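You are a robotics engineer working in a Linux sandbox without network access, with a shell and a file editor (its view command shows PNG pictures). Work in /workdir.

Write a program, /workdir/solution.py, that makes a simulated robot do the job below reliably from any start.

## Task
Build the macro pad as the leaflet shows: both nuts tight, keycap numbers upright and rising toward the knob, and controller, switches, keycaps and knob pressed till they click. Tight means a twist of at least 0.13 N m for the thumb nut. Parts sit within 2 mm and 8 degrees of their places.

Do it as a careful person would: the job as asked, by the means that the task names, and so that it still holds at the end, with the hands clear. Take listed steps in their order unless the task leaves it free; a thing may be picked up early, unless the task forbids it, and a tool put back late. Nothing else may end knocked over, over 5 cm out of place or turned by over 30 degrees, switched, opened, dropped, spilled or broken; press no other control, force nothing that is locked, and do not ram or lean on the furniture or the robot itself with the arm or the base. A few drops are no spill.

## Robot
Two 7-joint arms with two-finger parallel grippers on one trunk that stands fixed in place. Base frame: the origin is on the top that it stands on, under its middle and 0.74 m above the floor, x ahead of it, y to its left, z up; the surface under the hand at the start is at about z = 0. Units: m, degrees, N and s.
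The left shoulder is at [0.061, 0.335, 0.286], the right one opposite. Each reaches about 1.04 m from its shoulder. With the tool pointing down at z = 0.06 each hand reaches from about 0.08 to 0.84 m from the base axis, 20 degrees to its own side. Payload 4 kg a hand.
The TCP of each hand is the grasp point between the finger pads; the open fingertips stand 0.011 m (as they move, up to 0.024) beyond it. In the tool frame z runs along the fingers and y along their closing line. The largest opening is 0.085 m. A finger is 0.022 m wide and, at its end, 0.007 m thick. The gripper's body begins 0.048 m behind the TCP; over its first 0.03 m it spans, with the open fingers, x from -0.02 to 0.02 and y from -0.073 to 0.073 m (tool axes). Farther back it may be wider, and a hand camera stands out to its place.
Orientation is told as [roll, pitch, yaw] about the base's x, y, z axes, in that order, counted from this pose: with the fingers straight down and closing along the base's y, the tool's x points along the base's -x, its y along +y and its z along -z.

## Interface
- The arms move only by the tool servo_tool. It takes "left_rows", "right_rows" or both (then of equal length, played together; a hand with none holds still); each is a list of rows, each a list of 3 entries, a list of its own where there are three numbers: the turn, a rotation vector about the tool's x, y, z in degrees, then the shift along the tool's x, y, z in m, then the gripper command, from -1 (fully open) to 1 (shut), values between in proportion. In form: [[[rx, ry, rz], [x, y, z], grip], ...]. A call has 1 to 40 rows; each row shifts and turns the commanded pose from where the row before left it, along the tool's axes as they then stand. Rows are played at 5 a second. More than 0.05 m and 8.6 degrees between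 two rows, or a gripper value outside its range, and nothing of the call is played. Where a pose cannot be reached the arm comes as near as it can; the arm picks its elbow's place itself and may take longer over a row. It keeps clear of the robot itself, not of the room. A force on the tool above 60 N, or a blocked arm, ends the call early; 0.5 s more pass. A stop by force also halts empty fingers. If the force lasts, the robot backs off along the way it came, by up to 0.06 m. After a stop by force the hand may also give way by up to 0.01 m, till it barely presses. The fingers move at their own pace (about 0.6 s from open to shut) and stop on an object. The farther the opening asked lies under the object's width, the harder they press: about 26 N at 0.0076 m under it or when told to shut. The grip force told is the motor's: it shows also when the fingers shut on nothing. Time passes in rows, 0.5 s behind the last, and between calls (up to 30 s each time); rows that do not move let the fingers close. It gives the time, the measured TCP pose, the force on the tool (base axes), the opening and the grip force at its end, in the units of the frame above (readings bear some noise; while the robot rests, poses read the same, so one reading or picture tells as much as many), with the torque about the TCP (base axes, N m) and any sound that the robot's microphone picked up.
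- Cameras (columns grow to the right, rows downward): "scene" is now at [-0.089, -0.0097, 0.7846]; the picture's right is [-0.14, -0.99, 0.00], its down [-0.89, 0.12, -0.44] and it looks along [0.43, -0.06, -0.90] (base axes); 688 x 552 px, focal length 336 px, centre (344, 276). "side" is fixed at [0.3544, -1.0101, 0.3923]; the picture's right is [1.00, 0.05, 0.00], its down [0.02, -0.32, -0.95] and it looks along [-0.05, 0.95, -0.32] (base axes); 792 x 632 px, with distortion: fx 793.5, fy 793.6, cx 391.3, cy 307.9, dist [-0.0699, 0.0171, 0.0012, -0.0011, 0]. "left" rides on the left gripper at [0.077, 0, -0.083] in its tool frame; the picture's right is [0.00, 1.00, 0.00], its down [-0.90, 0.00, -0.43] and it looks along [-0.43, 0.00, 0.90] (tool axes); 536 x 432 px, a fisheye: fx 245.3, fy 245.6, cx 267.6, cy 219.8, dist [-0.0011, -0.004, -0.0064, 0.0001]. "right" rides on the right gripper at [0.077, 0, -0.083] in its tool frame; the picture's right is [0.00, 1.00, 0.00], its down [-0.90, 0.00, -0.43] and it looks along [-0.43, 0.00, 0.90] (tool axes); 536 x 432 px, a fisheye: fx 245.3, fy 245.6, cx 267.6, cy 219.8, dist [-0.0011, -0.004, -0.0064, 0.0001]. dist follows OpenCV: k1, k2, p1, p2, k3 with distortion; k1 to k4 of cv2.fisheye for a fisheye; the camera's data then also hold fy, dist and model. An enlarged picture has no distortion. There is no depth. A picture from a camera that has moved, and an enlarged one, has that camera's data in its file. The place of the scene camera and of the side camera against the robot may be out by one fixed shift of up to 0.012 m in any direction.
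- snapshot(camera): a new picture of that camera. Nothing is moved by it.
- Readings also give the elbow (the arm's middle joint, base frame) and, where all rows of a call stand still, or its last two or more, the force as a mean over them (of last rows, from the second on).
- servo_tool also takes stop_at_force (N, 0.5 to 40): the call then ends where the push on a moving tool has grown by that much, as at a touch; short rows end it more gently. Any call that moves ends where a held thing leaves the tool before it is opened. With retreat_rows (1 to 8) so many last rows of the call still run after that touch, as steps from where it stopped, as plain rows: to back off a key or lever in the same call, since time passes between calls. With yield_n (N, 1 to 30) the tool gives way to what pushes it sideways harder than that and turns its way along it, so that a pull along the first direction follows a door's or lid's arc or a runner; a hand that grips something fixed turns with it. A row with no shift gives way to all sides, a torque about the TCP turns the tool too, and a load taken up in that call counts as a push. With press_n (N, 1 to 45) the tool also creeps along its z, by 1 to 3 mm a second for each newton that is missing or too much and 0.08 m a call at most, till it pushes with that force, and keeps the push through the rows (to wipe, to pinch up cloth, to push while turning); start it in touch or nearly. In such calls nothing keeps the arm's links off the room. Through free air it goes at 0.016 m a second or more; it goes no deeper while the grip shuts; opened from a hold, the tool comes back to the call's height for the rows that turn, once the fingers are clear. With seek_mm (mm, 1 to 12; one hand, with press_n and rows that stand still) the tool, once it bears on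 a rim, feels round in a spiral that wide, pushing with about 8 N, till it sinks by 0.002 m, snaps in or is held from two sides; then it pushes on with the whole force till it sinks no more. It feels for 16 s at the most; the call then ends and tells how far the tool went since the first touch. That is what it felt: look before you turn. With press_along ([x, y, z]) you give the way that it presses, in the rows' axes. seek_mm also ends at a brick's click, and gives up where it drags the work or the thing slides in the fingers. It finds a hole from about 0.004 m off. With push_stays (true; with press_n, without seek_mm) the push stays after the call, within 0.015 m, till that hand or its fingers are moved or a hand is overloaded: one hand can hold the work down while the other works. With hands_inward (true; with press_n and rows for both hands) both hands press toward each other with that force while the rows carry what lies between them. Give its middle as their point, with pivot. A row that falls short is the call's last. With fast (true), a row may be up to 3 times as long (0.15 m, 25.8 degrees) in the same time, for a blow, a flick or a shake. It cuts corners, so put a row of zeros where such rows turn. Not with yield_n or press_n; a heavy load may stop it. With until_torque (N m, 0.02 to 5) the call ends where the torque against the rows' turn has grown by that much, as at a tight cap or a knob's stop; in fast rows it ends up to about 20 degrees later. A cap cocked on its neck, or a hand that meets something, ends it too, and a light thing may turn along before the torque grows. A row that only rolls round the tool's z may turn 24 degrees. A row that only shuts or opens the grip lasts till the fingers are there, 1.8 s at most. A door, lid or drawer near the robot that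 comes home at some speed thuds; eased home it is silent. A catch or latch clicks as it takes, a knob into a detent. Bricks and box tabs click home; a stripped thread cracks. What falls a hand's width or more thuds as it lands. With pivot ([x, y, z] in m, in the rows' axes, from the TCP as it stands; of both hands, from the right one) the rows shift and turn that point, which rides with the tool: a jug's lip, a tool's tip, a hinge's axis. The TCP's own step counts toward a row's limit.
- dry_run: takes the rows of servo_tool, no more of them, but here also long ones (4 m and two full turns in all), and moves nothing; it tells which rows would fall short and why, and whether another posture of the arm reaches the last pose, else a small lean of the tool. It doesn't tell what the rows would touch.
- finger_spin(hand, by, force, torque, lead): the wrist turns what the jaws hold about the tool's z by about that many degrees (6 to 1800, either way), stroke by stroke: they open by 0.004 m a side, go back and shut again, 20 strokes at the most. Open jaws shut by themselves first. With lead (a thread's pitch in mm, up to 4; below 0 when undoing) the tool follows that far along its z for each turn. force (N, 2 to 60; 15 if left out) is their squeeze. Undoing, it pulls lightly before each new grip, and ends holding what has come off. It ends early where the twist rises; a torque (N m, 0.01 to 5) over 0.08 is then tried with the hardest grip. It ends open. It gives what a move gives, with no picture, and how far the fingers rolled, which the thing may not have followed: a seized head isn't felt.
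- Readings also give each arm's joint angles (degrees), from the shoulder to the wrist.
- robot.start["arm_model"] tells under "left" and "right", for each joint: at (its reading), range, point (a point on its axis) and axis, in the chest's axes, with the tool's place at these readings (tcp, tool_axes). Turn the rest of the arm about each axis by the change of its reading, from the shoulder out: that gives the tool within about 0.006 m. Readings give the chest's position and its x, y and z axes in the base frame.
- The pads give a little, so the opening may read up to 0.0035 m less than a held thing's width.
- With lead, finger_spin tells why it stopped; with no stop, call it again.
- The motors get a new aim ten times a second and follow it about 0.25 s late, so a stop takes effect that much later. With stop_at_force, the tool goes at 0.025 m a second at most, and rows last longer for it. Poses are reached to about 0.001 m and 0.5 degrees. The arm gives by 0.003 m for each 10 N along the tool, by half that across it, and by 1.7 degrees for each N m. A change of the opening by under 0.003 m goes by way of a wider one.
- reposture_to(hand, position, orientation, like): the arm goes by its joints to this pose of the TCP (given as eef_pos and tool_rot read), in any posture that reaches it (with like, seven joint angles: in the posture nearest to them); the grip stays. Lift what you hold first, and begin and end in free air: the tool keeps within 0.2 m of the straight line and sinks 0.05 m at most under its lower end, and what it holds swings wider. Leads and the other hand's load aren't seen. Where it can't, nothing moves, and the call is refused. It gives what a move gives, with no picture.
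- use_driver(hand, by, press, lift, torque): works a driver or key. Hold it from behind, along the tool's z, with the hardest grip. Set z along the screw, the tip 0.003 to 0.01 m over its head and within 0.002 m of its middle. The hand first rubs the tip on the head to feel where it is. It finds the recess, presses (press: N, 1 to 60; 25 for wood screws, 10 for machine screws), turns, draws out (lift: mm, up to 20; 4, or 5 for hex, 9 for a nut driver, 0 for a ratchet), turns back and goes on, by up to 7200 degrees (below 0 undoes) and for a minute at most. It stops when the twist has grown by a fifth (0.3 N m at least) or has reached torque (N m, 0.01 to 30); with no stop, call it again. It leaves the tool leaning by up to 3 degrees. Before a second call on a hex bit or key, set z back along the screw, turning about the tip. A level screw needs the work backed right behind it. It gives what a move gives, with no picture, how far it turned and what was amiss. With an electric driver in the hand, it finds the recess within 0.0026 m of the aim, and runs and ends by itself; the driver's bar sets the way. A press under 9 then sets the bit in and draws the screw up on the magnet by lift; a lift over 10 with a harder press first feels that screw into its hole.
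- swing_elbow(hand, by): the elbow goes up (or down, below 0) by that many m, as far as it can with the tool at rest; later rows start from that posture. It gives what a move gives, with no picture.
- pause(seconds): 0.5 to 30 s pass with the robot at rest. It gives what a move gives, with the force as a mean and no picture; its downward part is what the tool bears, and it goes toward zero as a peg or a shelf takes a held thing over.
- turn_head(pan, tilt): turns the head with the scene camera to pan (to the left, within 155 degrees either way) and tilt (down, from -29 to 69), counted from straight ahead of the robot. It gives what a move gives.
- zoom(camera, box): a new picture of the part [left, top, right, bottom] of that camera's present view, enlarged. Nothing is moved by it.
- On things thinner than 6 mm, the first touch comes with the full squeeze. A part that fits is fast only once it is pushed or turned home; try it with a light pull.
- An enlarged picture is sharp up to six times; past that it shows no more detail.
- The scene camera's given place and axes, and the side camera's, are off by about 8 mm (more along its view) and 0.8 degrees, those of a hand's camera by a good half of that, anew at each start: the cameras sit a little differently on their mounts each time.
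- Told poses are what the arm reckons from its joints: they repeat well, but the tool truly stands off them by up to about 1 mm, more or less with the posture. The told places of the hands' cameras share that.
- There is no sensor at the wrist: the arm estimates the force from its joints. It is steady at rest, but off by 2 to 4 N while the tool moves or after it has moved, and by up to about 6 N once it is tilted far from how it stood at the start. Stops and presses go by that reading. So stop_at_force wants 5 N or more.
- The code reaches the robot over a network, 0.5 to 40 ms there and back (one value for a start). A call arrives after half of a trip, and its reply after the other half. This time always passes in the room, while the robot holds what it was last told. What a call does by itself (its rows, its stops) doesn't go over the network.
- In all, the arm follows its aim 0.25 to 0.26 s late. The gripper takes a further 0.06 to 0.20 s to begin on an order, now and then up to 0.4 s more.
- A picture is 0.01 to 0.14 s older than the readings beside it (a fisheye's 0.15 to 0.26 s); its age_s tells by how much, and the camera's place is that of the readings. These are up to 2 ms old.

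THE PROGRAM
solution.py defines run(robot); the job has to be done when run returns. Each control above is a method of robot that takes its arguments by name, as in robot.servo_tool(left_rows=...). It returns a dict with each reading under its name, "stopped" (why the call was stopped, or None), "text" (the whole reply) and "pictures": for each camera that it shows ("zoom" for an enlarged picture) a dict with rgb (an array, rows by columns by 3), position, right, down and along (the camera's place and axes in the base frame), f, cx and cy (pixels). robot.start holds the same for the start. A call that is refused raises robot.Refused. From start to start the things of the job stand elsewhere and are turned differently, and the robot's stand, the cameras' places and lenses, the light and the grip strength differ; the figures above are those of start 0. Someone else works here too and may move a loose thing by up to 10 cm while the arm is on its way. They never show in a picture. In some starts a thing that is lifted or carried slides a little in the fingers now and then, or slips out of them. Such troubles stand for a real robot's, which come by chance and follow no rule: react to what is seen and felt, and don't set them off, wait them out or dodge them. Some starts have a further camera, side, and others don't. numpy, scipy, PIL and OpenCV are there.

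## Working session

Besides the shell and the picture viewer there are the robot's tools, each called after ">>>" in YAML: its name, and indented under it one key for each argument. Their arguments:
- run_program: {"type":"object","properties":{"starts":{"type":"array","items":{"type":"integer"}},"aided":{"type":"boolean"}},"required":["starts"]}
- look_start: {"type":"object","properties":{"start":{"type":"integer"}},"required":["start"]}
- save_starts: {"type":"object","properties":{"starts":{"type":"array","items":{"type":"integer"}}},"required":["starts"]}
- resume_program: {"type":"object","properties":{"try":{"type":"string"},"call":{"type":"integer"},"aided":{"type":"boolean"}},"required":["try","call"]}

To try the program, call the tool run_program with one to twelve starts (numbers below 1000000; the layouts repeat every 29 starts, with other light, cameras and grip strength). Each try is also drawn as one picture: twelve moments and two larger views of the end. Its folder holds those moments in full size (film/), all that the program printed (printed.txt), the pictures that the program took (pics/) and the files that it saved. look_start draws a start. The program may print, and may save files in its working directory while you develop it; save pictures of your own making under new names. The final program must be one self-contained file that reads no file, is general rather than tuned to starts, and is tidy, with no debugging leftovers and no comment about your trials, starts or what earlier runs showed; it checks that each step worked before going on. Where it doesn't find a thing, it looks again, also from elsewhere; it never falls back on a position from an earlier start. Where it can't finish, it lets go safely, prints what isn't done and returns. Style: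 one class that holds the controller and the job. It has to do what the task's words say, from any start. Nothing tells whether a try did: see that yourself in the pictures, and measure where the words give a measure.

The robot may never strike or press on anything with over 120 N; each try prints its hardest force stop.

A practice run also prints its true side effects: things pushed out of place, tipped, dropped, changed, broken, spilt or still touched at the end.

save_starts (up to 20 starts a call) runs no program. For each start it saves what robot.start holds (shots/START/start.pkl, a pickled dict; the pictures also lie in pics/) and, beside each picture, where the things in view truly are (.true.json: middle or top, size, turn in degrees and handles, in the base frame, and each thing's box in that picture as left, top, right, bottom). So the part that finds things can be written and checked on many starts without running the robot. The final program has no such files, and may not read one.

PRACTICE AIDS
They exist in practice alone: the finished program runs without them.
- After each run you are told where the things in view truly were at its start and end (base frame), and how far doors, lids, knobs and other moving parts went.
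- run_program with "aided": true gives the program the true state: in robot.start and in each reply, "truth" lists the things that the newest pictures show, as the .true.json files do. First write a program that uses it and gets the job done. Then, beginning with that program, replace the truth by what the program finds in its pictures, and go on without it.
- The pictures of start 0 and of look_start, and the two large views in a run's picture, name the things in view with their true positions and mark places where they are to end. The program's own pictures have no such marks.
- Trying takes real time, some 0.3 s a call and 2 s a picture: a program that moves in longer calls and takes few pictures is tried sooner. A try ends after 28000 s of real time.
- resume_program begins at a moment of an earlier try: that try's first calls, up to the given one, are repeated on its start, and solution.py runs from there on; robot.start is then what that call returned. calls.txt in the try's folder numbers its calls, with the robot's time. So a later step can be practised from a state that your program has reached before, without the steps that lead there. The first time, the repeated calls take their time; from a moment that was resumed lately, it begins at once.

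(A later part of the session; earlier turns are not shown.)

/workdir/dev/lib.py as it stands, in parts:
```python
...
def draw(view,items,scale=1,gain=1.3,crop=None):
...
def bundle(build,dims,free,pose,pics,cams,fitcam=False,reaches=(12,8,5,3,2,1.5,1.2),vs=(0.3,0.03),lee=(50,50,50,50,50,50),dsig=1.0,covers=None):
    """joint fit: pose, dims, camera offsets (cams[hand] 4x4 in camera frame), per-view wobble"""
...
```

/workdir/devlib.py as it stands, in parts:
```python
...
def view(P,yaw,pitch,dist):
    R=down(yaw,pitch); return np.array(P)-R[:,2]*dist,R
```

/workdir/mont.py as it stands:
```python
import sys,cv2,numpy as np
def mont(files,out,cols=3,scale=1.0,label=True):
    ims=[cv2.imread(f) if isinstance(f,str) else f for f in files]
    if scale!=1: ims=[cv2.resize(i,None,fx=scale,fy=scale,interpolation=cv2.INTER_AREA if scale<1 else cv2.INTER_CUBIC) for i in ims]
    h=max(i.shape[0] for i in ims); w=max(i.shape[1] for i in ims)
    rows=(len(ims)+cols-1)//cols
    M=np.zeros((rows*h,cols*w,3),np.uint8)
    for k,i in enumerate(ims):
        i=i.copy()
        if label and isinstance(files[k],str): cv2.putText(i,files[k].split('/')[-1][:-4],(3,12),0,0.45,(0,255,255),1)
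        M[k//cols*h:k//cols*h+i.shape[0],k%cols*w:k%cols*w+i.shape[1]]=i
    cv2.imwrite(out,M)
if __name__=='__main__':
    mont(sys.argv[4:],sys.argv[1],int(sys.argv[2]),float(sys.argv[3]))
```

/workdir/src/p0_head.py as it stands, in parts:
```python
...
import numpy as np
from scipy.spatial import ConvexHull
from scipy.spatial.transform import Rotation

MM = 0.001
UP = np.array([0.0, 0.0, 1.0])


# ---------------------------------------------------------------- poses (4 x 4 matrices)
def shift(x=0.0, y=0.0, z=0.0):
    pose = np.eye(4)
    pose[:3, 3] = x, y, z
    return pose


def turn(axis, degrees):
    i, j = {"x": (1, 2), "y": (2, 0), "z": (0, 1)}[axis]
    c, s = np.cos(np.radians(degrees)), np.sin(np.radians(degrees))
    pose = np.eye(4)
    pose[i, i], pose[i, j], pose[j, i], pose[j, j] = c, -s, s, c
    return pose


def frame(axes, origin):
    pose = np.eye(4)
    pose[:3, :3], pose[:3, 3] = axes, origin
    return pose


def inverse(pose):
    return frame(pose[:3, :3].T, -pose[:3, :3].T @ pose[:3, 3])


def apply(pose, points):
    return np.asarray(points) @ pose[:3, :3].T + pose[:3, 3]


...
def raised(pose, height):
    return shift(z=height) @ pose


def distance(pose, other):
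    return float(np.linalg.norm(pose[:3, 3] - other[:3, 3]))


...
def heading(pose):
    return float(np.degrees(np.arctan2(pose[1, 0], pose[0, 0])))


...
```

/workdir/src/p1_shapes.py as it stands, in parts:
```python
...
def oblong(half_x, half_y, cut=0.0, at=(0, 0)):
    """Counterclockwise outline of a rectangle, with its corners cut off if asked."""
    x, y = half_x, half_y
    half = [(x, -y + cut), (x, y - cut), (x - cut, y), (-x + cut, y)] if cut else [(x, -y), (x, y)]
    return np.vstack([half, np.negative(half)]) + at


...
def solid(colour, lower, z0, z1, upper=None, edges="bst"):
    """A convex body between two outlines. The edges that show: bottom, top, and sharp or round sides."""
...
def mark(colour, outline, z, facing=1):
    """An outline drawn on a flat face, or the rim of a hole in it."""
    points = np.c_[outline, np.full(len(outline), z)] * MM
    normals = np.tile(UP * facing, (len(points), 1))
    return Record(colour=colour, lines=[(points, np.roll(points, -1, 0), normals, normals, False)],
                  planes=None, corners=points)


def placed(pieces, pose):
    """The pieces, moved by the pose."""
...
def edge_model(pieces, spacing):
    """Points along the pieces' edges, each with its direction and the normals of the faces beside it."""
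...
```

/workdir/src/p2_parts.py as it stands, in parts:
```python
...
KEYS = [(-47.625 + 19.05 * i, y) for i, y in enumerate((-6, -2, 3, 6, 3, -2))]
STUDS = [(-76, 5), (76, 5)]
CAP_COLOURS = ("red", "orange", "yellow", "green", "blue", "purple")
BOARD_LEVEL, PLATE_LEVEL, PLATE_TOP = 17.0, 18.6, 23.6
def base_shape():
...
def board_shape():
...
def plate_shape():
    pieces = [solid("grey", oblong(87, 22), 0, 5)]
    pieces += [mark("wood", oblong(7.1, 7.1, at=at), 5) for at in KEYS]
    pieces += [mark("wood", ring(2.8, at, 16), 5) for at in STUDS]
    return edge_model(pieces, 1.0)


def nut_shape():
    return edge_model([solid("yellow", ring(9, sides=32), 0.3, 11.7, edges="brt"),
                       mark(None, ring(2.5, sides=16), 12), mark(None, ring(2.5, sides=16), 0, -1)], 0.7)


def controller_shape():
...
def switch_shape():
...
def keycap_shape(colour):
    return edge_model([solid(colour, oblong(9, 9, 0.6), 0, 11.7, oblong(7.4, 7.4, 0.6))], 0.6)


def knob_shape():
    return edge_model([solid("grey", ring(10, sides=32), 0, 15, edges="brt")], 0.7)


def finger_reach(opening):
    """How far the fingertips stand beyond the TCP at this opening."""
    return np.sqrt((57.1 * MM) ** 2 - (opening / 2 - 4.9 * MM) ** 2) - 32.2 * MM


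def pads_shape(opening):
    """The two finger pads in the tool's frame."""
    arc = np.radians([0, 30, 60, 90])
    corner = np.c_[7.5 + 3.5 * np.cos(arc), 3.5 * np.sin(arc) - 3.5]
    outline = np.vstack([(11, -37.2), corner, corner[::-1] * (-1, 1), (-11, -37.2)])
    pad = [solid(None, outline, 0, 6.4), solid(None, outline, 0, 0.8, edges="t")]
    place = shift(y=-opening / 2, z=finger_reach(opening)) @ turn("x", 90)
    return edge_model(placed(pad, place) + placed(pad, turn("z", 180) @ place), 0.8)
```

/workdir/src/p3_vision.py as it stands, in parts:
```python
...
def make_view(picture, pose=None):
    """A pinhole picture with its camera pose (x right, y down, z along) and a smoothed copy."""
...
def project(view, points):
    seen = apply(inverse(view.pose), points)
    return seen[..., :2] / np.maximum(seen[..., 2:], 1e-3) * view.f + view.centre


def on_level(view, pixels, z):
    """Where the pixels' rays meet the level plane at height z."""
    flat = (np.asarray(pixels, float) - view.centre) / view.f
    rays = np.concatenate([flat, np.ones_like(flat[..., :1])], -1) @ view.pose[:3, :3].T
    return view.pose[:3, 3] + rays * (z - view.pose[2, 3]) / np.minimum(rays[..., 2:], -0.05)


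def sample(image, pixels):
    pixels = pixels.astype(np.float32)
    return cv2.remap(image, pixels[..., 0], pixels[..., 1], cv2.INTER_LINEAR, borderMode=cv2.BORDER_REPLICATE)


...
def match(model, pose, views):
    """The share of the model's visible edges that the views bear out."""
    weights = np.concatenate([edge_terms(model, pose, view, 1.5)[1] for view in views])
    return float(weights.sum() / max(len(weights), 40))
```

View /workdir/pics/a.png

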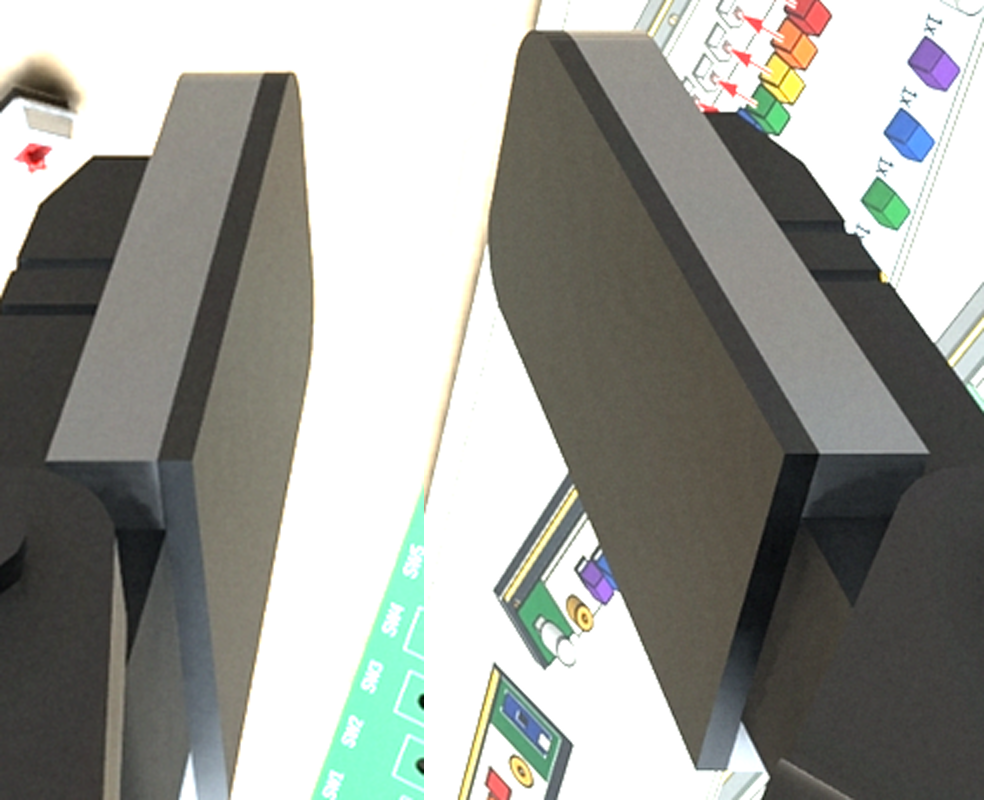

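```bash
cd /workdir; python3 - <<'EOF'
s=open('src/p2_parts.py').read()
s=s[:s.index('def finger_reach')]+'''def finger_reach(opening):
    """How far the fingertips stand beyond the TCP at this opening."""
    return np.sqrt((59.4 * MM) ** 2 - (opening / 2 - 4.9 * MM) ** 2) - 35.1 * MM


def pads_shape(opening):
    """The two finger pads in the tool's frame."""
    arc = np.radians([0, 30, 60, 90])
    corner = np.c_[7.4 + 3.6 * np.cos(arc), 3.6 * np.sin(arc) - 3.6]
    outline = np.vstack([(11, -37.2), corner, corner[::-1] * (-1, 1), (-11, -37.2)])
    pad = [solid(None, outline, 0, 1.57, edges="bt"), solid(None, outline, 1.57, 6.6, edges="")]
    for side in (-1, 1):
        pad += placed([mark(None, oblong(3.3, 18, at=(-3.3 * side, -19.2)), 11)], turn("y", 90 * side))
    place = shift(y=-opening / 2, z=finger_reach(opening)) @ turn("x", 90)
    return edge_model(placed(pad, place) + placed(pad, turn("z", 180) @ place), 0.8)


def make_part(name, model, colours, area, lies, likeness, sides, band, seats, entry, floor, **more):
    """What the robot knows of a kind of part (mm and degrees).

    colours, area: how it shows from above. lies: the tilts at which it can rest, as (axis heading, tilt).
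    likeness: the turn after which it is the same. sides: the headings across which it may be gripped, each
    with half the width and half the length of the face. band: the heights between which the pads hold it.
    entry: how far above its seat it first meets it. floor: how low the fingertips may be when it is set in.
    """
    restings = [turn("x", by) @ turn("z", -about) for about, by in lies]
    restings = [raised(pose, -apply(pose, model.corners)[:, 2].min()) for pose in restings]
    low, high = model.corners.min(0), model.corners.max(0)
    return Record(**{"long": False, "round": False, "legend": False, **more}, name=name, model=model, colours=colours,
                  area=area, restings=restings, likeness=likeness, sides=sides, band=np.multiply(band, MM),
                  middle=(low + high) / 2, radius=np.linalg.norm(high - low) / 2, entry=entry * MM, floor=floor * MM,
                  seats=[shift(*np.multiply(seat, MM)) for seat in seats])


def make_kit():
    around = (0, 90, 180, 270)
    caps = [make_part(f"keycap F{i + 1}", keycap_shape(colour), (colour,), 380,
                      [(0, 0), (0, 97.8), (0, 180)], 90, [(0, 9, 7), (90, 9, 7)], (1, 11.7),
                      [(*KEYS[i], PLATE_TOP + 6)], 5, 2.5, legend=True) for i, colour in enumerate(CAP_COLOURS)]
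    return Record(
        base=make_part("base", base_shape(), ("dark", "yellow"), 16500, [(0, 0)], 360, [(90, 30, 20)], (1, 10),
                       [], 0, 1, long=True),
        board=make_part("board", board_shape(), ("green",), 10000, [(0, 0)], 360, [(90, 22, 12)], (0, 1.6),
                        [(0, 0, BOARD_LEVEL)], 17, -4, long=True),
        plate=make_part("plate", plate_shape(), ("grey",), 7500, [(0, 0)], 360, [(90, 22, 12)], (0, 5),
                        [(0, 0, PLATE_LEVEL)], 15.4, 0.7, long=True),
        nut=make_part("nut", nut_shape(), ("yellow",), 320, [(0, 0), (0, 90)], 15,
                      [(by, 9, 1) for by in range(0, 180, 15)], (0.6, 11.4),
                      [(*at, PLATE_TOP) for at in STUDS], 10.4, 2.5, round=True),
        controller=make_part("controller", controller_shape(), ("blue",), 560,
                             [(0, 0), (0, 180), (90, 101), (270, 101)], 360, [(0, 9, 11)], (4.5, 8),
                             [(-112, 0, BOARD_LEVEL + 2.6)], 4, 3.5),
        switch=make_part("switch", switch_shape(), ("grey", "red"), 250,
                         [(0, by) for by in (0, 31.3, 74, 110, 136)], 90, [(0, 7.8, 7), (90, 7.8, 7)], (0, 1),
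                         [(*at, PLATE_TOP) for at in KEYS], 8, -2.5),
        caps=caps,
        knob=make_part("knob", knob_shape(), ("grey",), 330, [(0, 0), (0, 90), (0, 180)], 15,
                       [(by, 10, 1) for by in range(0, 180, 15)], (1, 14),
                       [(112, 0, BOARD_LEVEL + 10)], 12, 2.5, round=True))
'''
s=s.replace("    around = (0, 90, 180, 270)\n","")
open('src/p2_parts.py','w').write(s)
EOF
cat > src/p3b_find.py <<'EOF'


# ---------------------------------------------------------------- finding parts by colour
# A tint is log(red / green), log(green / blue) and a little of log(green), less that of the table's wood.

TINTS = {"wood": (0, 0, 0), "brown": (0.11, 0.12, -0.08), "grey": (-0.16, -0.27, 0.04), "dark": (-0.17, -0.29, -0.17),
         "red": (0.66, -0.08, -0.12), "orange": (0.4, 0.4, -0.06), "yellow": (0.05, 0.72, -0.04),
         "green": (-0.68, 0.17, -0.06), "blue": (-0.42, -0.68, -0.08), "purple": (0.15, -0.7, -0.09)}
COLOURS = list(TINTS)


def add_tints(view):
    """Gives the view each pixel's tint and the number of its nearest colour."""
    logs = np.log(view.tone + 5)
    tint = np.dstack([logs[..., 0] - logs[..., 1], logs[..., 1] - logs[..., 2], 0.18 * logs[..., 1]])
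    few = np.ascontiguousarray(tint[::4, ::4])
    woody = (np.abs(few[..., :2] - (0.2, 0.35)) < (0.17, 0.24)).all(2)
    wood = np.zeros_like(few) + (np.median(few[woody], 0) if woody.any() else np.float32([0.15, 0.28, 0.8]))
    for limit, blur in ((0.14, 20), (0.1, 12), (0.07, 8)):
        near = (np.linalg.norm((few - wood)[..., :2], axis=2) < limit).astype(np.float32)
        total = cv2.GaussianBlur(few * near[..., None], (0, 0), blur) + 0.01 * wood
        wood = total / (cv2.GaussianBlur(near, (0, 0), blur)[..., None] + 0.01)
    view.tint = tint - cv2.resize(wood, tuple(view.size))
    table = np.float32(list(TINTS.values()))
    view.colour = np.argmax(view.tint @ table.T - np.sum(table ** 2, 1) / 2, axis=2)
    return view


def colour_mask(view, names):
    return np.isin(view.colour, [COLOURS.index(name) for name in names]).astype(np.uint8)


def blobs(part, view):
    """Patches of the part's colours and about its size: the middle on the table, and the long side's heading."""
    mask = cv2.morphologyEx(colour_mask(view, part.colours), cv2.MORPH_OPEN, np.ones((3, 3), np.uint8))
    found = []
    for outline in cv2.findContours(mask, cv2.RETR_LIST, cv2.CHAIN_APPROX_SIMPLE)[0]:
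        if cv2.contourArea(outline, oriented=True) > -20:
            continue
        flat = (on_level(view, outline[:, 0], 0.012)[:, :2] / MM).astype(np.float32)
        if 0.3 < cv2.contourArea(flat) / part.area < 2.6:
            middle, (width, length), by = cv2.minAreaRect(flat)
            found.append(Record(place=np.r_[np.multiply(middle, MM), 0.012], heading=by + 90 * (length > width)))
    return found


def window(view, point, half, count):
    """A square part of the view round a point, `half` m to each side, with the tints' gains for each colour."""
    scale = count / 2 / (half * view.f / apply(inverse(view.pose), point)[2])
    corner = project(view, point) - count / 2 / scale
    tint = cv2.warpAffine(view.tint, np.c_[scale * np.eye(2), -scale * corner], (count, count))
    cost = {name: np.minimum(np.linalg.norm(tint - np.float32(value), axis=2) / 0.3, 1) for name, value in TINTS.items()}
    bare = np.minimum(cost["wood"], cost["brown"])
    return Record(pose=view.pose, f=view.f * scale, centre=(view.centre - corner) * scale, count=count,
                  gains={name: bare - cost[name] for name in TINTS})


def paint(model, pose, view, shape):
    """The number of the colour that the model would show at each pixel; -1 where it has none."""
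    canvas = np.full(shape, -1, np.int32)
    eye = apply(inverse(pose), view.pose[:3, 3])
    for piece in sorted((p for p in model.pieces if p.colour), key=lambda p: -abs(p.corners[:, 2].mean() - eye[2])):
        outline = cv2.convexHull(np.int32(8 * project(view, apply(pose, piece.corners))))
        cv2.fillConvexPoly(canvas, outline, COLOURS.index(piece.colour), cv2.LINE_8, 3)
    return canvas


def colour_fit(part, pose, patch, margin):
    """How well the part's colours fit the window, and the pose slid to where they fit best."""
    inner = Record(pose=patch.pose, f=patch.f, centre=patch.centre - margin)
    canvas = paint(part.model, pose, inner, (patch.count - 2 * margin,) * 2)
    scores = np.zeros((2 * margin + 1,) * 2, np.float32)
    for number in np.unique(canvas[canvas >= 0]):
        scores += cv2.matchTemplate(patch.gains[COLOURS[number]], np.float32(canvas == number), cv2.TM_CCORR)
    _, score, _, at = cv2.minMaxLoc(scores)
    middle = apply(pose, part.middle)
    slid = on_level(patch, project(patch, middle) + at - margin, middle[2])
    return score, score / max(np.count_nonzero(canvas >= 0), 1), shift(*(slid - middle)) @ pose


def guesses(part, view, blob, step=15):
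    """The poses in which the part might make the blob, the best by its colours first."""
    patch = window(view, blob.place, part.radius + 0.014, 180 if part.long else 72)
    margin = int(patch.count / 2 * 0.011 / (part.radius + 0.014))
    found = []
    for resting in part.restings:
        level = abs(resting[2, 2]) > 0.99
        headings = (0, 180) if part.long else range(0, part.likeness if level else 360, step)
        for by in headings:
            pose = turn("z", blob.heading + by) @ resting
            middle = apply(pose, part.middle)
            place = on_level(view, project(view, blob.place), middle[2] + 0.006 * part.long)
            total, share, pose = colour_fit(part, shift(*(place - middle)) @ pose, patch, margin)
            found.append(Record(total=total, share=share, pose=pose))
    return sorted(found, key=lambda guess: -guess.total), patch
EOF
cat > dev/lib_patch.py <<'EOF'
EOF
rm dev/lib_patch.py; sed -i "s#p\[0-4\]_\*.py#p[0-5]*.py#" dev/lib.py; mv src/p3_vision.py src/p3a_vision.py
cat > dev/t_find.py <<'EOF'
exec(open('/workdir/dev/lib.py').read())
import json,time
kit=make_kit()
names={'base':'macro pad base','board':'circuit board','plate':'switch plate','nut':'thumb nut','controller':'blue controller','switch':'key switch','knob':'?'}
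for i,c in enumerate(CAP_COLOURS): names[f'keycap F{i+1}']=c+' keycap'
parts=[kit.base,kit.board,kit.plate,kit.nut,kit.controller,kit.switch,*kit.caps,kit.knob]
for run in sys.argv[1:]:
    k=int(run.split('start')[1]); S=pickle.load(open(f'runs/{run}/shots.pkl','rb'))
    tr=json.load(open(f'shots/{k}/pics/000_scene.true.json'))['things']
    t=time.time(); views=[add_tints(make_view(p)) for p in S if p['name'] in('tile','scene')]; print(run,round(time.time()-t,1))
    for part in parts:
        t=time.time(); found=[]
        for v in (views[:1] if part.long else views[1:]):
            for b in blobs(part,v):
                g=guesses(part,v,b,45)[0][0]; found.append((g.share,g.pose))
        found.sort(key=lambda f:-f[0]); keep=[]
        for s,T in found:
            if all(distance(T,U)>0.015 for _,U in keep): keep.append((s,T))
        out=[]
        for s,T in keep[:9]:
            P=apply(T,part.middle); tt=min(tr,key=lambda t:np.hypot(*(P-t['centre'])[:2])); e=np.hypot(*(P-tt['centre'])[:2])
            out.append(f"{s:.2f}"+('*' if tt['name']==names[part.name] and e<.04 else f"({tt['name'][:5]})" if e<.03 else f"({P[0]:.2f},{P[1]:.2f})"))
        print(' ',part.name,f'{time.time()-t:.1f}s',len(keep),' '.join(out))
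EOF
python3 dev/t_find.py 006_start0 006_start17
```

```text
006_start0 0.2
  base 0.1s 4 0.55(-0.11,-0.03) 0.32* 0.18(-0.13,-0.54) -0.10(0.55,-0.79)
  board 0.0s 1 0.29*
  plate 0.0s 3 0.56* 0.31(0.16,-0.56) 0.06(0.58,-0.77)
  nut 0.0s 4 0.43* 0.39(yello) 0.35* 0.04(macro)
  controller 0.2s 2 0.33* -0.17(0.29,-0.29)
  switch 1.1s 16 0.67(0.02,-0.05) 0.65(0.12,-0.17) 0.64(0.01,0.02) 0.61* 0.60* 0.58* 0.56* 0.56(0.10,-0.58) 0.56*
  keycap F1 0.0s 1 0.17*
  keycap F2 0.0s 1 0.09*
  keycap F3 0.0s 4 0.37* 0.24(thumb) 0.18(thumb) 0.04(macro)
  keycap F4 0.1s 5 0.24(0.54,-0.22) 0.20* 0.13(0.54,-0.08) 0.13(0.54,-0.12) 0.02(0.29,-0.15)
  keycap F5 0.0s 2 0.32(blue ) 0.31(0.29,-0.29)
  keycap F6 0.0s 1 0.26(0.23,-0.30)
  knob 0.1s 18 0.65(0.11,-0.16) 0.57(0.01,0.03) 0.55(0.11,-0.57) 0.54(0.00,-0.06) 0.50(0.04,-0.00) 0.41(0.55,-0.20) 0.36(0.07,-0.47) 0.35(key s) 0.32(key s)
006_start17 0.2
  base 0.0s 2 0.30(0.53,-1.01) 0.28*
  board 0.0s 1 0.19*
  plate 0.0s 3 0.62* 0.34(0.19,-0.51) 0.29(0.58,-0.64)
  nut 0.1s 4 0.43* 0.38* 0.34(0.36,-0.18) 0.05(0.26,0.19)
  controller 0.1s 1 -0.16(0.30,-0.16)
  switch 0.9s 18 0.71(0.04,0.05) 0.65(0.05,0.02) 0.63(0.28,0.11) 0.63* 0.63(0.28,0.20) 0.63(0.01,-0.02) 0.63* 0.61* 0.55*
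  keycap F1 0.0s 1 0.21*
  keycap F2 0.0s 1 0.11*
  keycap F3 0.1s 6 0.34* 0.28(0.36,-0.24) 0.22(0.44,-0.23) 0.06(macro) 0.05(0.27,0.18) 0.04(0.27,0.19)
  keycap F4 0.1s 6 0.27* 0.25(0.37,-0.63) 0.22(0.56,-0.14) 0.13(0.55,0.01) 0.12(0.56,-0.03) -0.64(circu)
  keycap F5 0.0s 1 0.31(0.30,-0.16)
  keycap F6 0.0s 1 0.33(0.15,-0.09)
  knob 0.1s 15 0.63(0.03,-0.03) 0.58(0.27,0.11) 0.57(0.03,0.06) 0.51(0.05,0.02) 0.43(key s) 0.34(key s) 0.24(0.45,0.20) 0.19(0.39,0.12) 0.16(0.51,0.30)
```

```bash
cd /workdir; cat > /tmp/t.py <<'EOF'
exec(open('/workdir/dev/lib.py').read())
kit=make_kit()
pal=np.array([(120,160,190),(30,60,110),(220,220,220),(40,40,40),(0,0,255),(0,128,255),(0,255,255),(0,180,0),(255,60,0),(200,0,160)],np.uint8)
ims=[]
for run in ('006_start0','006_start2','006_start9','006_start17','005_start4','005_start19'):
    S=pickle.load(open(f'runs/{run}/shots.pkl','rb'))
    vs=[add_tints(make_view(p)) for p in S if p['name'] in('tile','scene')]
    print(run,{c:np.round(np.median(np.concatenate([v.tint[cv2.erode(colour_mask(v,[c]),np.ones((5,5)))>0] for v in (vs[2],vs[5])]),0),2).tolist() for c in ('dark','green','yellow','brown')})
    ims.append(pal[vs[0].colour][60:440])
S=pickle.load(open('dev/s2.pkl','rb'))
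for i in (5,8,12,19,27,33): ims.append(pal[add_tints(make_view(S[i])).colour][80:460])
mont(ims,'pics/a.png',3,0.7)
EOF
python3 /tmp/t.py | sed 's/\(\.[0-9][0-9]\)[0-9]*/\1/g'
```

```text
006_start0 {'dark': [-0.20, -0.31, -0.09], 'green': [-0.69, 0.00, -0.02], 'yellow': [0.0, 0.74, 0.03], 'brown': [0.10, 0.07, -0.07]}
006_start2 {'dark': [-0.20, -0.33, -0.10], 'green': [-0.89, 0.10, -0.01], 'yellow': [0.03, 0.77, 0.07], 'brown': [0.14, 0.20, -0.02]}
006_start9 {'dark': [-0.21, -0.33, -0.10], 'green': [-1.00, 0.11, -0.01], 'yellow': [-0.0, 0.83, 0.05], 'brown': [0.10, 0.07, -0.07]}
006_start17 {'dark': [-0.20, -0.33, -0.10], 'green': [-0.99, 0.10, -0.02], 'yellow': [-0.00, 0.87, 0.07], 'brown': [0.14, 0.20, -0.17]}
005_start4 {'dark': [-0.18, -0.30, -0.10], 'green': [-0.87, 0.09, -0.02], 'yellow': [0.09, 0.75, -0.05], 'brown': [0.18, 0.23, -0.18]}
005_start19 {'dark': [-0.20, -0.31, -0.10], 'green': [-0.89, 0.09, -0.02], 'yellow': [0.0, 0.81, 0.03], 'brown': [0.09, 0.07, -0.07]}
```

View /workdir/pics/a.png

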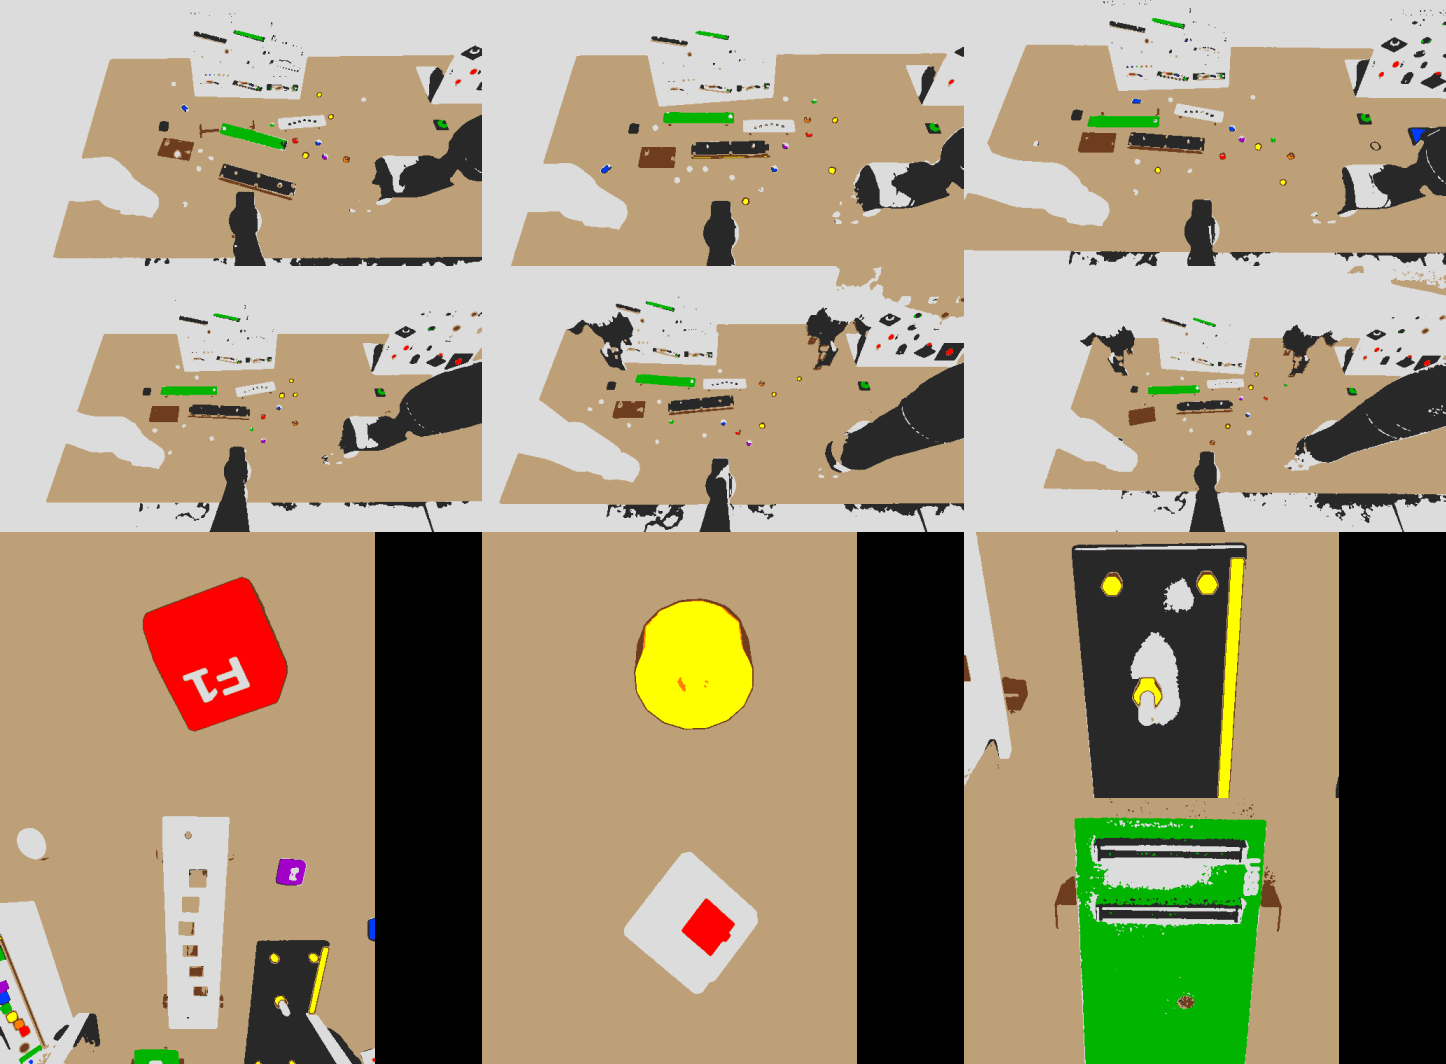

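```bash
cd /workdir; cat > src/p3b_find.py <<'EOF'


# ---------------------------------------------------------------- finding parts by colour
# A tint is log(red / green), log(green / blue) and a little of log(green), less that of the table's wood.

TINTS = {"wood": (0, 0, 0), "brown": (0.11, 0.12, -0.08), "grey": (-0.16, -0.27, 0.04), "dark": (-0.19, -0.3, -0.14),
         "red": (0.66, -0.08, -0.12), "orange": (0.4, 0.4, -0.06), "yellow": (0.05, 0.74, -0.02),
         "green": (-0.76, 0.13, -0.04), "blue": (-0.42, -0.68, -0.08), "purple": (0.15, -0.7, -0.09)}


def add_tints(view):
    logs = np.log(view.tone + 5)
    tint = np.dstack([logs[..., 0] - logs[..., 1], logs[..., 1] - logs[..., 2], 0.18 * logs[..., 1]])
    few = np.ascontiguousarray(tint[::4, ::4])
    woody = (np.abs(few[..., :2] - (0.2, 0.35)) < (0.17, 0.24)).all(2)
    wood = np.zeros_like(few) + (np.median(few[woody], 0) if woody.any() else np.float32([0.15, 0.28, 0.8]))
    for limit, blur in ((0.14, 20), (0.1, 12), (0.07, 8)):
        near = (np.linalg.norm((few - wood)[..., :2], axis=2) < limit).astype(np.float32)
        total = cv2.GaussianBlur(few * near[..., None], (0, 0), blur) + 0.01 * wood
        wood = total / (cv2.GaussianBlur(near, (0, 0), blur)[..., None] + 0.01)
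    view.tint = tint - cv2.resize(wood, tuple(view.size))
    return view


def unlike(tint, colour):
    """From 0 where the tint is that of the colour to 1 where it is quite another."""
    wanted = np.float32(TINTS[colour])
    return np.minimum(np.linalg.norm(tint - wanted, axis=-1) / (0.22 + 0.5 * np.linalg.norm(wanted[:2])), 1)


def gain(tint, colour):
    """How much better the colour explains the tint than the bare table does."""
    return np.minimum(unlike(tint, "wood"), unlike(tint, "brown")) - unlike(tint, colour)


def ground_plan(view, level, cell):
    """The view's tints as from straight above, on a grid of places, and which of these the view shows."""
    seen = on_level(view, np.array([(0, 0), (0, 1), (1, 0), (1, 1)]) * view.size, level)
    low, high = (np.clip(bound, TABLE_LOW, TABLE_HIGH) for bound in (seen.min(0)[:2], seen.max(0)[:2]))
    x, y = np.meshgrid(*(np.arange(a, b + 2 * cell, cell) for a, b in zip(low, high)), indexing="ij")
    places = np.dstack([x, y, np.full_like(x, level)])
    pixels = project(view, places)
    return Record(places=places, tint=sample(view.tint, pixels), shown=((pixels > 0) & (pixels < view.size - 1)).all(2))


def spots(part, view):
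    """Places with a patch of the part's colours and size, each with a score and a heading, the best first."""
    cell = 3 * MM if part.long else 1.5 * MM
    plan = ground_plan(view, 0.01, cell)
    gains = np.max([gain(plan.tint, colour) for colour in part.colours], axis=0) * plan.shown
    gains = np.maximum(gains, 0).astype(np.float32)
    half = np.abs(part.model.corners[:, :2]).max(0) if part.long else np.full(2, np.sqrt(part.area) / 2 * MM)
    steps = np.arange(-int(1.1 * half[0] / cell) - 8, int(1.1 * half[0] / cell) + 9) * cell
    grid = np.stack(np.meshgrid(steps, steps, indexing="ij"), -1)
    headings, scores = range(0, 180, 3) if part.long else [0], []
    for by in headings:
        beyond = (np.abs(grid @ turn("z", by)[:2, :2]) - half).max(2)
        inner, border = beyond < -1 * MM, (beyond > 3.5 * MM) & (beyond < 10 * MM)
        kernel = inner / inner.sum() - border / border.sum()
        scores.append(cv2.filter2D(gains, -1, kernel.astype(np.float32), borderType=cv2.BORDER_CONSTANT))
    best, which = np.max(scores, 0), np.argmax(scores, 0)
    peaks = (best == cv2.dilate(best, np.ones((15, 15), np.uint8))) & (best > 0.13)
    found = [Record(place=plan.places[i, j], score=float(best[i, j]), heading=headings[which[i, j]])
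             for i, j in zip(*np.nonzero(peaks))]
    return sorted(found, key=lambda spot: -spot.score)


def window(view, point, half, count):
    """A square part of the view round a point, `half` m to each side, with its gain for each colour."""
    scale = count / 2 / (half * view.f / apply(inverse(view.pose), point)[2])
    corner = project(view, point) - count / 2 / scale
    tint = cv2.warpAffine(view.tint, np.c_[scale * np.eye(2), -scale * corner], (count, count))
    return Record(pose=view.pose, f=view.f * scale, centre=(view.centre - corner) * scale, count=count,
                  gains=[gain(tint, colour) for colour in TINTS])


def paint(model, pose, view, shape):
    """The number of the colour that the model would show at each pixel; -1 where it has none."""
    canvas = np.full(shape, -1, np.int32)
    eye = apply(inverse(pose), view.pose[:3, 3])
    for piece in sorted((p for p in model.pieces if p.colour), key=lambda p: -abs(p.corners[:, 2].mean() - eye[2])):
        outline = cv2.convexHull(np.int32(8 * project(view, apply(pose, piece.corners))))
        cv2.fillConvexPoly(canvas, outline, list(TINTS).index(piece.colour), cv2.LINE_8, 3)
    return canvas


def colour_fit(part, pose, patch, margin):
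    """The pose, slid by up to `margin` pixels to where the part's colours fit the window best, and how well."""
    inner = Record(pose=patch.pose, f=patch.f, centre=patch.centre - margin)
    canvas = paint(part.model, pose, inner, (patch.count - 2 * margin,) * 2)
    scores = np.zeros((2 * margin + 1,) * 2, np.float32)
    for number in np.unique(canvas[canvas >= 0]):
        scores += cv2.matchTemplate(patch.gains[number], np.float32(canvas == number), cv2.TM_CCORR)
    _, total, _, at = cv2.minMaxLoc(scores)
    middle = apply(pose, part.middle)
    slid = on_level(patch, project(patch, middle) + at - margin, middle[2])
    return Record(pose=shift(*(slid - middle)) @ pose, total=total, share=total / max(np.sum(canvas >= 0), 1))


def recognise(part, spot, wide, close):
    """The part's pose at the spot, from a wide and a close view, and how well the edges bear it out."""
    room = (0.025 if part.long else 0.012)
    patch = window(wide, spot.place, part.radius + room, 200 if part.long else 80)
    margin = int(patch.count / 2 * 0.7 * room / (part.radius + room))
    guesses = []
    for resting in part.restings:
        level = abs(resting[2, 2]) > 0.99
        for by in (0, 180) if part.long else range(0, part.likeness if level else 360, 15):
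            pose = raised(turn("z", spot.heading + by) @ resting, 0.008 * part.long)
            middle = apply(pose, part.middle)
            place = on_level(wide, project(wide, spot.place), middle[2])
            guesses.append(colour_fit(part, shift(*(place - middle)) @ pose, patch, margin))
    guesses.sort(key=lambda guess: -guess.total)
    results = []
    for guess in guesses[:8]:
        leeway = (20, 20, 10, 10, 10, 10) if part.long else (5, 5, 6, 4, 4, 15)
        pose = fit(part.model, guess.pose, [close], leeway, (14, 8, 5, 3, 2, 1.3))
        colours = colour_fit(part, pose, patch, 1)
        edges = match(part.model, pose, [close])
        results.append(Record(pose=pose, edges=edges, colours=colours.share,
                              score=edges + colours.total / max(guesses[0].total, 1)))
    return max(results, key=lambda result: result.score)


def read_legend(pose, view):
    """The keycap's pose turned so that its x runs along the writing, and by how much that way wins."""
    steps = np.arange(-5.9, 6, 0.2)
    x, y = np.meshgrid(steps, steps)
    top = np.dstack([x, y, np.full_like(x, 11.7)]) * MM
    letter = (x > -4.35) & (y > -2.43) & (y < 3.24) & ((x < -3.1) | (x < -0.15) & ((y > 2.25) | (abs(y - 0.08) < 0.46)))
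    letter = cv2.GaussianBlur(np.float32(letter), (0, 0), 1)[12:50, 4:31]
    scores = []
    for by in range(0, 360, 90):
        face = sample(view.tone, project(view, apply(pose @ turn("z", by), top)))
        ink = np.linalg.norm(face - np.median(face, axis=(0, 1)), axis=2).astype(np.float32)
        scores.append(cv2.matchTemplate(ink[8:54, :35], letter, cv2.TM_CCOEFF_NORMED).max())
    return pose @ turn("z", 90 * np.argmax(scores)), float(np.diff(np.sort(scores))[-1])
EOF
python3 - <<'EOF'
s=open('/workdir/src/p0_head.py').read()
s=s.replace("UP = np.array([0.0, 0.0, 1.0])\n","UP = np.array([0.0, 0.0, 1.0])\nTABLE_LOW, TABLE_HIGH = (-0.12, -0.85), (0.9, 0.85)  # the stretch of the base frame's x and y that is searched\n").replace("from scipy.spatial import ConvexHull\n","")
open('/workdir/src/p0_head.py','w').write(s)
s=open('/workdir/dev/t_find.py').read()
s=s.replace("""            for b in blobs(part,v):
                g=guesses(part,v,b,45)[0][0]; found.append((g.share,g.pose))""","""            found+=[(b.score,shift(*b.place)) for b in spots(part,v) if 0.02<b.place[0]<0.53 and abs(b.place[1])<0.6 and np.hypot(*b.place[:2])>0.08]""").replace("P=apply(T,part.middle)","P=T[:3,3]")
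open('/workdir/dev/t_find.py','w').write(s)
EOF
python3 dev/t_find.py 006_start0 006_start17
cat > /tmp/t.py <<'EOF'
exec(open('/workdir/dev/lib.py').read())
ims=[]
def sheet(d): return edge_model(placed([solid(None,oblong(d['W'],d['H']/2,at=(0,d['H']/2)),-2,0,edges='t')],turn('z',-90)@turn('x',d['lean'])),4)
for run in ('006_start0','006_start2','006_start9','006_start17'):
    p=pickle.load(open(f'runs/{run}/shots.pkl','rb'))[0]; p['hand']='left'; v=add_tints(make_view(p))
    plan=ground_plan(v,0,0.004); wood=(unlike(plan.tint,'wood')<0.55)&plan.shown
    X,Y=plan.places[...,0],plan.places[...,1]
    wood=cv2.morphologyEx(wood.astype(np.uint8),cv2.MORPH_OPEN,np.ones((3,3)))>0
    rows=np.where(wood,Y,-9).max(1); cols=np.where(wood,X,-9).max(0)
    print(run,'left',np.percentile(rows[rows>0],[50,70,90]),'back',np.percentile(cols[cols>0],[50,70,90]))
    m=cv2.morphologyEx((~wood&(X>0.4)&(X<0.68)&(abs(Y)<0.5)).astype(np.uint8),cv2.MORPH_OPEN,np.ones((25,25)))>0
    x0=X[m].min(); near=m&(X<x0+0.06); T=shift(x0+0.01,(Y[near].min()+Y[near].max())/2,0)
    D=dict(W=200,H=300,lean=70)
    for it in range(2): T,D,views,mm=bundle(sheet,D,list(D),T,[p],{'left':np.eye(4),'right':np.eye(4)},False,reaches=(12,8,5,3,2,1.3),lee=(30,30,.01,.01,.01,10),dsig=20,vs=(.01,.2))
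    ims.append(draw(views[0],[(mm,T)])[:280,150:500])
mont(ims,'pics/a.png',4)
EOF
python3 /tmp/t.py | grep -v wobble
```

```text
006_start0 0.1
  base 0.8s 14 0.65* 0.32(0.12,-0.57) 0.28(0.52,0.07) 0.28(switc) 0.26(0.12,0.37) 0.24(0.52,0.01) 0.24(0.49,0.60) 0.24(0.38,0.60) 0.24(0.08,0.40)
  board 0.6s 1 0.66*
  plate 0.5s 25 0.78* 0.52(0.50,-0.16) 0.50(0.13,-0.10) 0.47(0.16,-0.02) 0.47(0.50,-0.12) 0.40(0.17,0.43) 0.40(0.51,0.10) 0.39(0.21,-0.56) 0.39(0.51,0.02)
  nut 0.1s 10 0.69* 0.65* 0.65(yello) 0.23(0.09,-0.16) 0.21(macro) 0.20(0.15,0.06) 0.14(0.13,0.02) 0.13(0.10,-0.07) 0.13(0.10,-0.09)
  controller 0.1s 11 0.54(0.29,-0.28) 0.50* 0.25(0.09,0.00) 0.23(0.09,-0.03) 0.19(0.36,0.28) 0.17(0.35,0.28) 0.16(0.24,0.58) 0.14(0.19,0.03) 0.14(0.13,-0.16)
  switch 0.2s 111 0.93(0.48,-0.49) 0.80* 0.78* 0.76* 0.76* 0.71(0.24,0.58) 0.69(thumb) 0.66(0.35,0.06) 0.66*
  keycap F1 0.1s 1 0.53*
  keycap F2 0.1s 2 0.42* 0.14(thumb)
  keycap F3 0.1s 11 0.69(thumb) 0.65(thumb) 0.65* 0.23(0.09,-0.16) 0.21(macro) 0.21(0.15,0.06) 0.15(0.13,0.02) 0.13(macro) 0.13(0.10,-0.09)
  keycap F4 0.1s 19 0.59* 0.55(0.36,0.06) 0.55(0.33,0.07) 0.42(0.35,0.04) 0.33(0.31,0.02) 0.33(0.27,-0.13) 0.32(0.33,-0.02) 0.32(0.30,-0.13) 0.32(0.35,0.01)
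  keycap F5 0.1s 18 0.67(0.29,-0.28) 0.55(blue ) 0.26(0.09,0.01) 0.24(0.09,-0.03) 0.20(0.37,0.28) 0.19(0.37,0.30) 0.18(0.34,0.28) 0.18(0.48,-0.49) 0.18(key s)
  keycap F6 0.1s 1 0.63(0.23,-0.30)
  knob 0.1s 104 0.86(0.48,-0.49) 0.74(0.24,0.58) 0.70(thumb) 0.67(key s) 0.65(key s) 0.64(0.35,-0.16) 0.62(0.50,0.17) 0.62(key s) 0.61(key s)
006_start17 0.1
  base 0.7s 21 0.66* 0.34(0.14,-0.52) 0.31(0.22,-0.55) 0.30(0.28,-0.04) 0.26(0.40,-0.11) 0.26(0.52,0.15) 0.26(0.38,-0.05) 0.26(0.39,-0.07) 0.26(0.40,-0.08)
  board 0.6s 1 0.69*
  plate 0.5s 23 0.82* 0.51(0.52,-0.07) 0.45(0.28,0.05) 0.45(0.52,0.01) 0.44(0.29,0.13) 0.44(0.51,0.05) 0.41(0.51,0.10) 0.40(0.51,0.19) 0.38(0.12,0.36)
  nut 0.1s 11 0.68* 0.66* 0.65(0.36,-0.18) 0.24(0.26,0.21) 0.23(macro) 0.21(0.25,-0.02) 0.18(0.25,0.17) 0.17(macro) 0.16(0.25,0.13)
  controller 0.1s 28 0.50(0.30,-0.16) 0.26(0.11,0.03) 0.26(0.27,0.16) 0.25(0.11,-0.00) 0.24(0.27,0.18) 0.23(0.37,0.41) 0.19(0.24,0.58) 0.18(0.30,0.18) 0.18(0.38,0.43)
  switch 0.2s 110 0.80* 0.77* 0.77* 0.73* 0.70* 0.69* 0.68(0.24,0.48) 0.66(0.24,0.58) 0.63(0.35,0.01)
  keycap F1 0.1s 1 0.55*
  keycap F2 0.1s 2 0.41* 0.13(0.36,-0.24)
  keycap F3 0.1s 12 0.68(0.36,-0.24) 0.66(0.44,-0.23) 0.65* 0.24(0.26,0.21) 0.23(macro) 0.21(0.25,-0.02) 0.18(0.25,0.17) 0.17(macro) 0.16(0.25,0.13)
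  keycap F4 0.1s 19 0.62* 0.57(0.37,0.18) 0.49(0.37,0.26) 0.48(0.37,0.28) 0.47(0.37,0.11) 0.44(0.37,0.32) 0.41(0.37,0.35) 0.41(0.40,0.22) 0.38(0.37,0.16)
  keycap F5 0.1s 33 0.66(0.30,-0.16) 0.27(0.11,0.03) 0.27(0.27,0.15) 0.26(0.27,0.17) 0.25(0.11,-0.00) 0.24(0.30,0.16) 0.24(0.37,0.41) 0.23(0.37,0.43) 0.21(0.30,0.18)
  keycap F6 0.1s 1 0.61(0.15,-0.09)
  knob 0.1s 100 0.71(0.24,0.58) 0.68(0.51,0.30) 0.66(key s) 0.66(0.24,0.48) 0.63(0.45,0.20) 0.61(key s) 0.56(0.09,-0.42) 0.56(key s) 0.56(key s)
006_start0 left [0.57  0.574 0.574] back [0.7   0.712 0.716]
pose [494.08 -25.58 0.00] yaw -1.88 tilt 0.00 scores [0.939]
W=213.54(1.32)  H=304.80(1.33)  lean=60.43(1.55)
pose [494.10 -25.52 0.00] yaw -1.89 tilt 0.00 scores [0.939]
W=213.64(1.32)  H=304.75(1.32)  lean=60.32(1.55)
006_start2 left [0.598 0.598 0.598] back [0.688 0.692 0.696]
pose [460.51 22.68 0.00] yaw 5.27 tilt 0.00 scores [0.941]
W=215.43(1.22)  H=307.86(1.25)  lean=59.69(1.36)
pose [460.68 22.56 0.00] yaw 5.29 tilt 0.00 scores [0.941]
W=215.53(1.22)  H=307.85(1.25)  lean=59.61(1.36)
006_start9 left [0.75  0.75  0.754] back [0.728 0.732 0.748]
pose [520.67 118.32 0.00] yaw 1.80 tilt 0.00 scores [0.94]
W=213.09(1.23)  H=303.43(1.19)  lean=59.77(1.41)
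pose [520.63 118.23 0.00] yaw 1.81 tilt 0.00 scores [0.94]
W=213.14(1.23)  H=303.40(1.18)  lean=59.68(1.41)
006_start17 left [0.702 0.706 0.71 ] back [0.728 0.728 0.728]
pose [500.34 53.80 0.00] yaw 2.18 tilt 0.00 scores [0.938]
W=213.06(1.50)  H=303.97(1.50)  lean=60.82(1.80)
pose [500.31 53.73 0.00] yaw 2.18 tilt 0.00 scores [0.939]
W=213.17(1.50)  H=303.90(1.49)  lean=60.67(1.80)
```

View /workdir/pics/a.png

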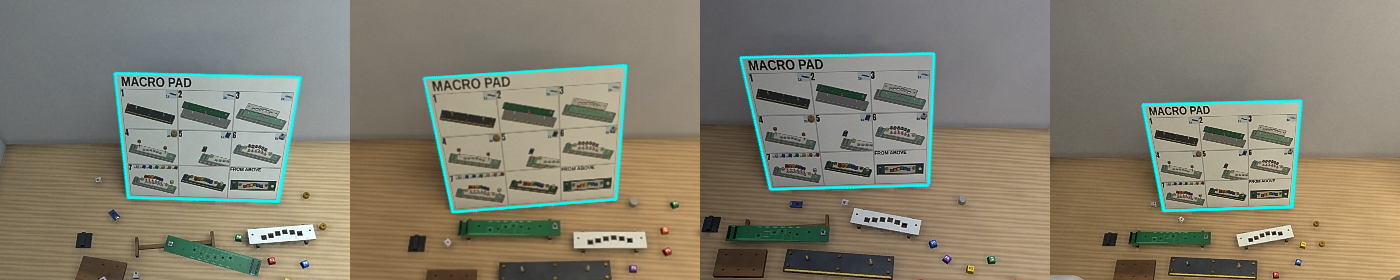

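```bash
cd /workdir; cat > /tmp/t.py <<'EOF'
exec(open('/workdir/dev/lib.py').read())
import glob
print(glob.glob('runs/006_start0/film/*')[:20])
a=cv2.imread('start0/pics/000_side.png')
s=pickle.load(open('shots/0/start.pkl','rb')); p=s['pictures']['side']; v=make_view(p); im=v.rgb[:,:,::-1].copy()
for z in np.arange(0,0.5,0.05):
    for x in (-0.03,0.03):
        cv2.circle(im,tuple(np.int32(project(v,[x,0,z]))),2,(0,0,255),-1)
cv2.circle(im,tuple(np.int32(project(v,[0.075,0,0.0]))),2,(0,255,0),-1);cv2.circle(im,tuple(np.int32(project(v,[0.075,0,0.03]))),2,(0,255,0),-1)
T=frame(Rotation.from_euler('xyz',s['left_tool_rot'],degrees=True).as_matrix(),s['left_eef_pos'])@POINTING_DOWN
for h in HANDS:
  T=frame(Rotation.from_euler('xyz',s[h+'_tool_rot'],degrees=True).as_matrix(),s[h+'_eef_pos'])@POINTING_DOWN
  for x,y,z,r in [(0,0,-.095,.042),(0,0,-.14,.045),(0,0,-.19,.045),(.077,0,-.09,.022),(.05,0,-.165,.025),(0,0,-.05,.023)]:
    P=apply(T,[x,y,z]); cv2.circle(im,tuple(np.int32(project(v,P))),int(r*v.f/apply(inverse(v.pose),P)[2]),(0,255,255),1)
cv2.imwrite('pics/a.png',cv2.resize(im[:480,:640],None,fx=1.6,fy=1.6,interpolation=cv2.INTER_CUBIC))
EOF
python3 /tmp/t.py
```

```text
['runs/006_start0/film/06_52s.png', 'runs/006_start0/film/04_29s.png', 'runs/006_start0/film/05_35s.png', 'runs/006_start0/film/10_82s.png', 'runs/006_start0/film/00_0s.png', 'runs/006_start0/film/07_58s.png', 'runs/006_start0/film/01_8s.png', 'runs/006_start0/film/03_22s.png', 'runs/006_start0/film/02_15s.png', 'runs/006_start0/film/09_69s.png', 'runs/006_start0/film/11_84s.png', 'runs/006_start0/film/08_63s.png']
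```

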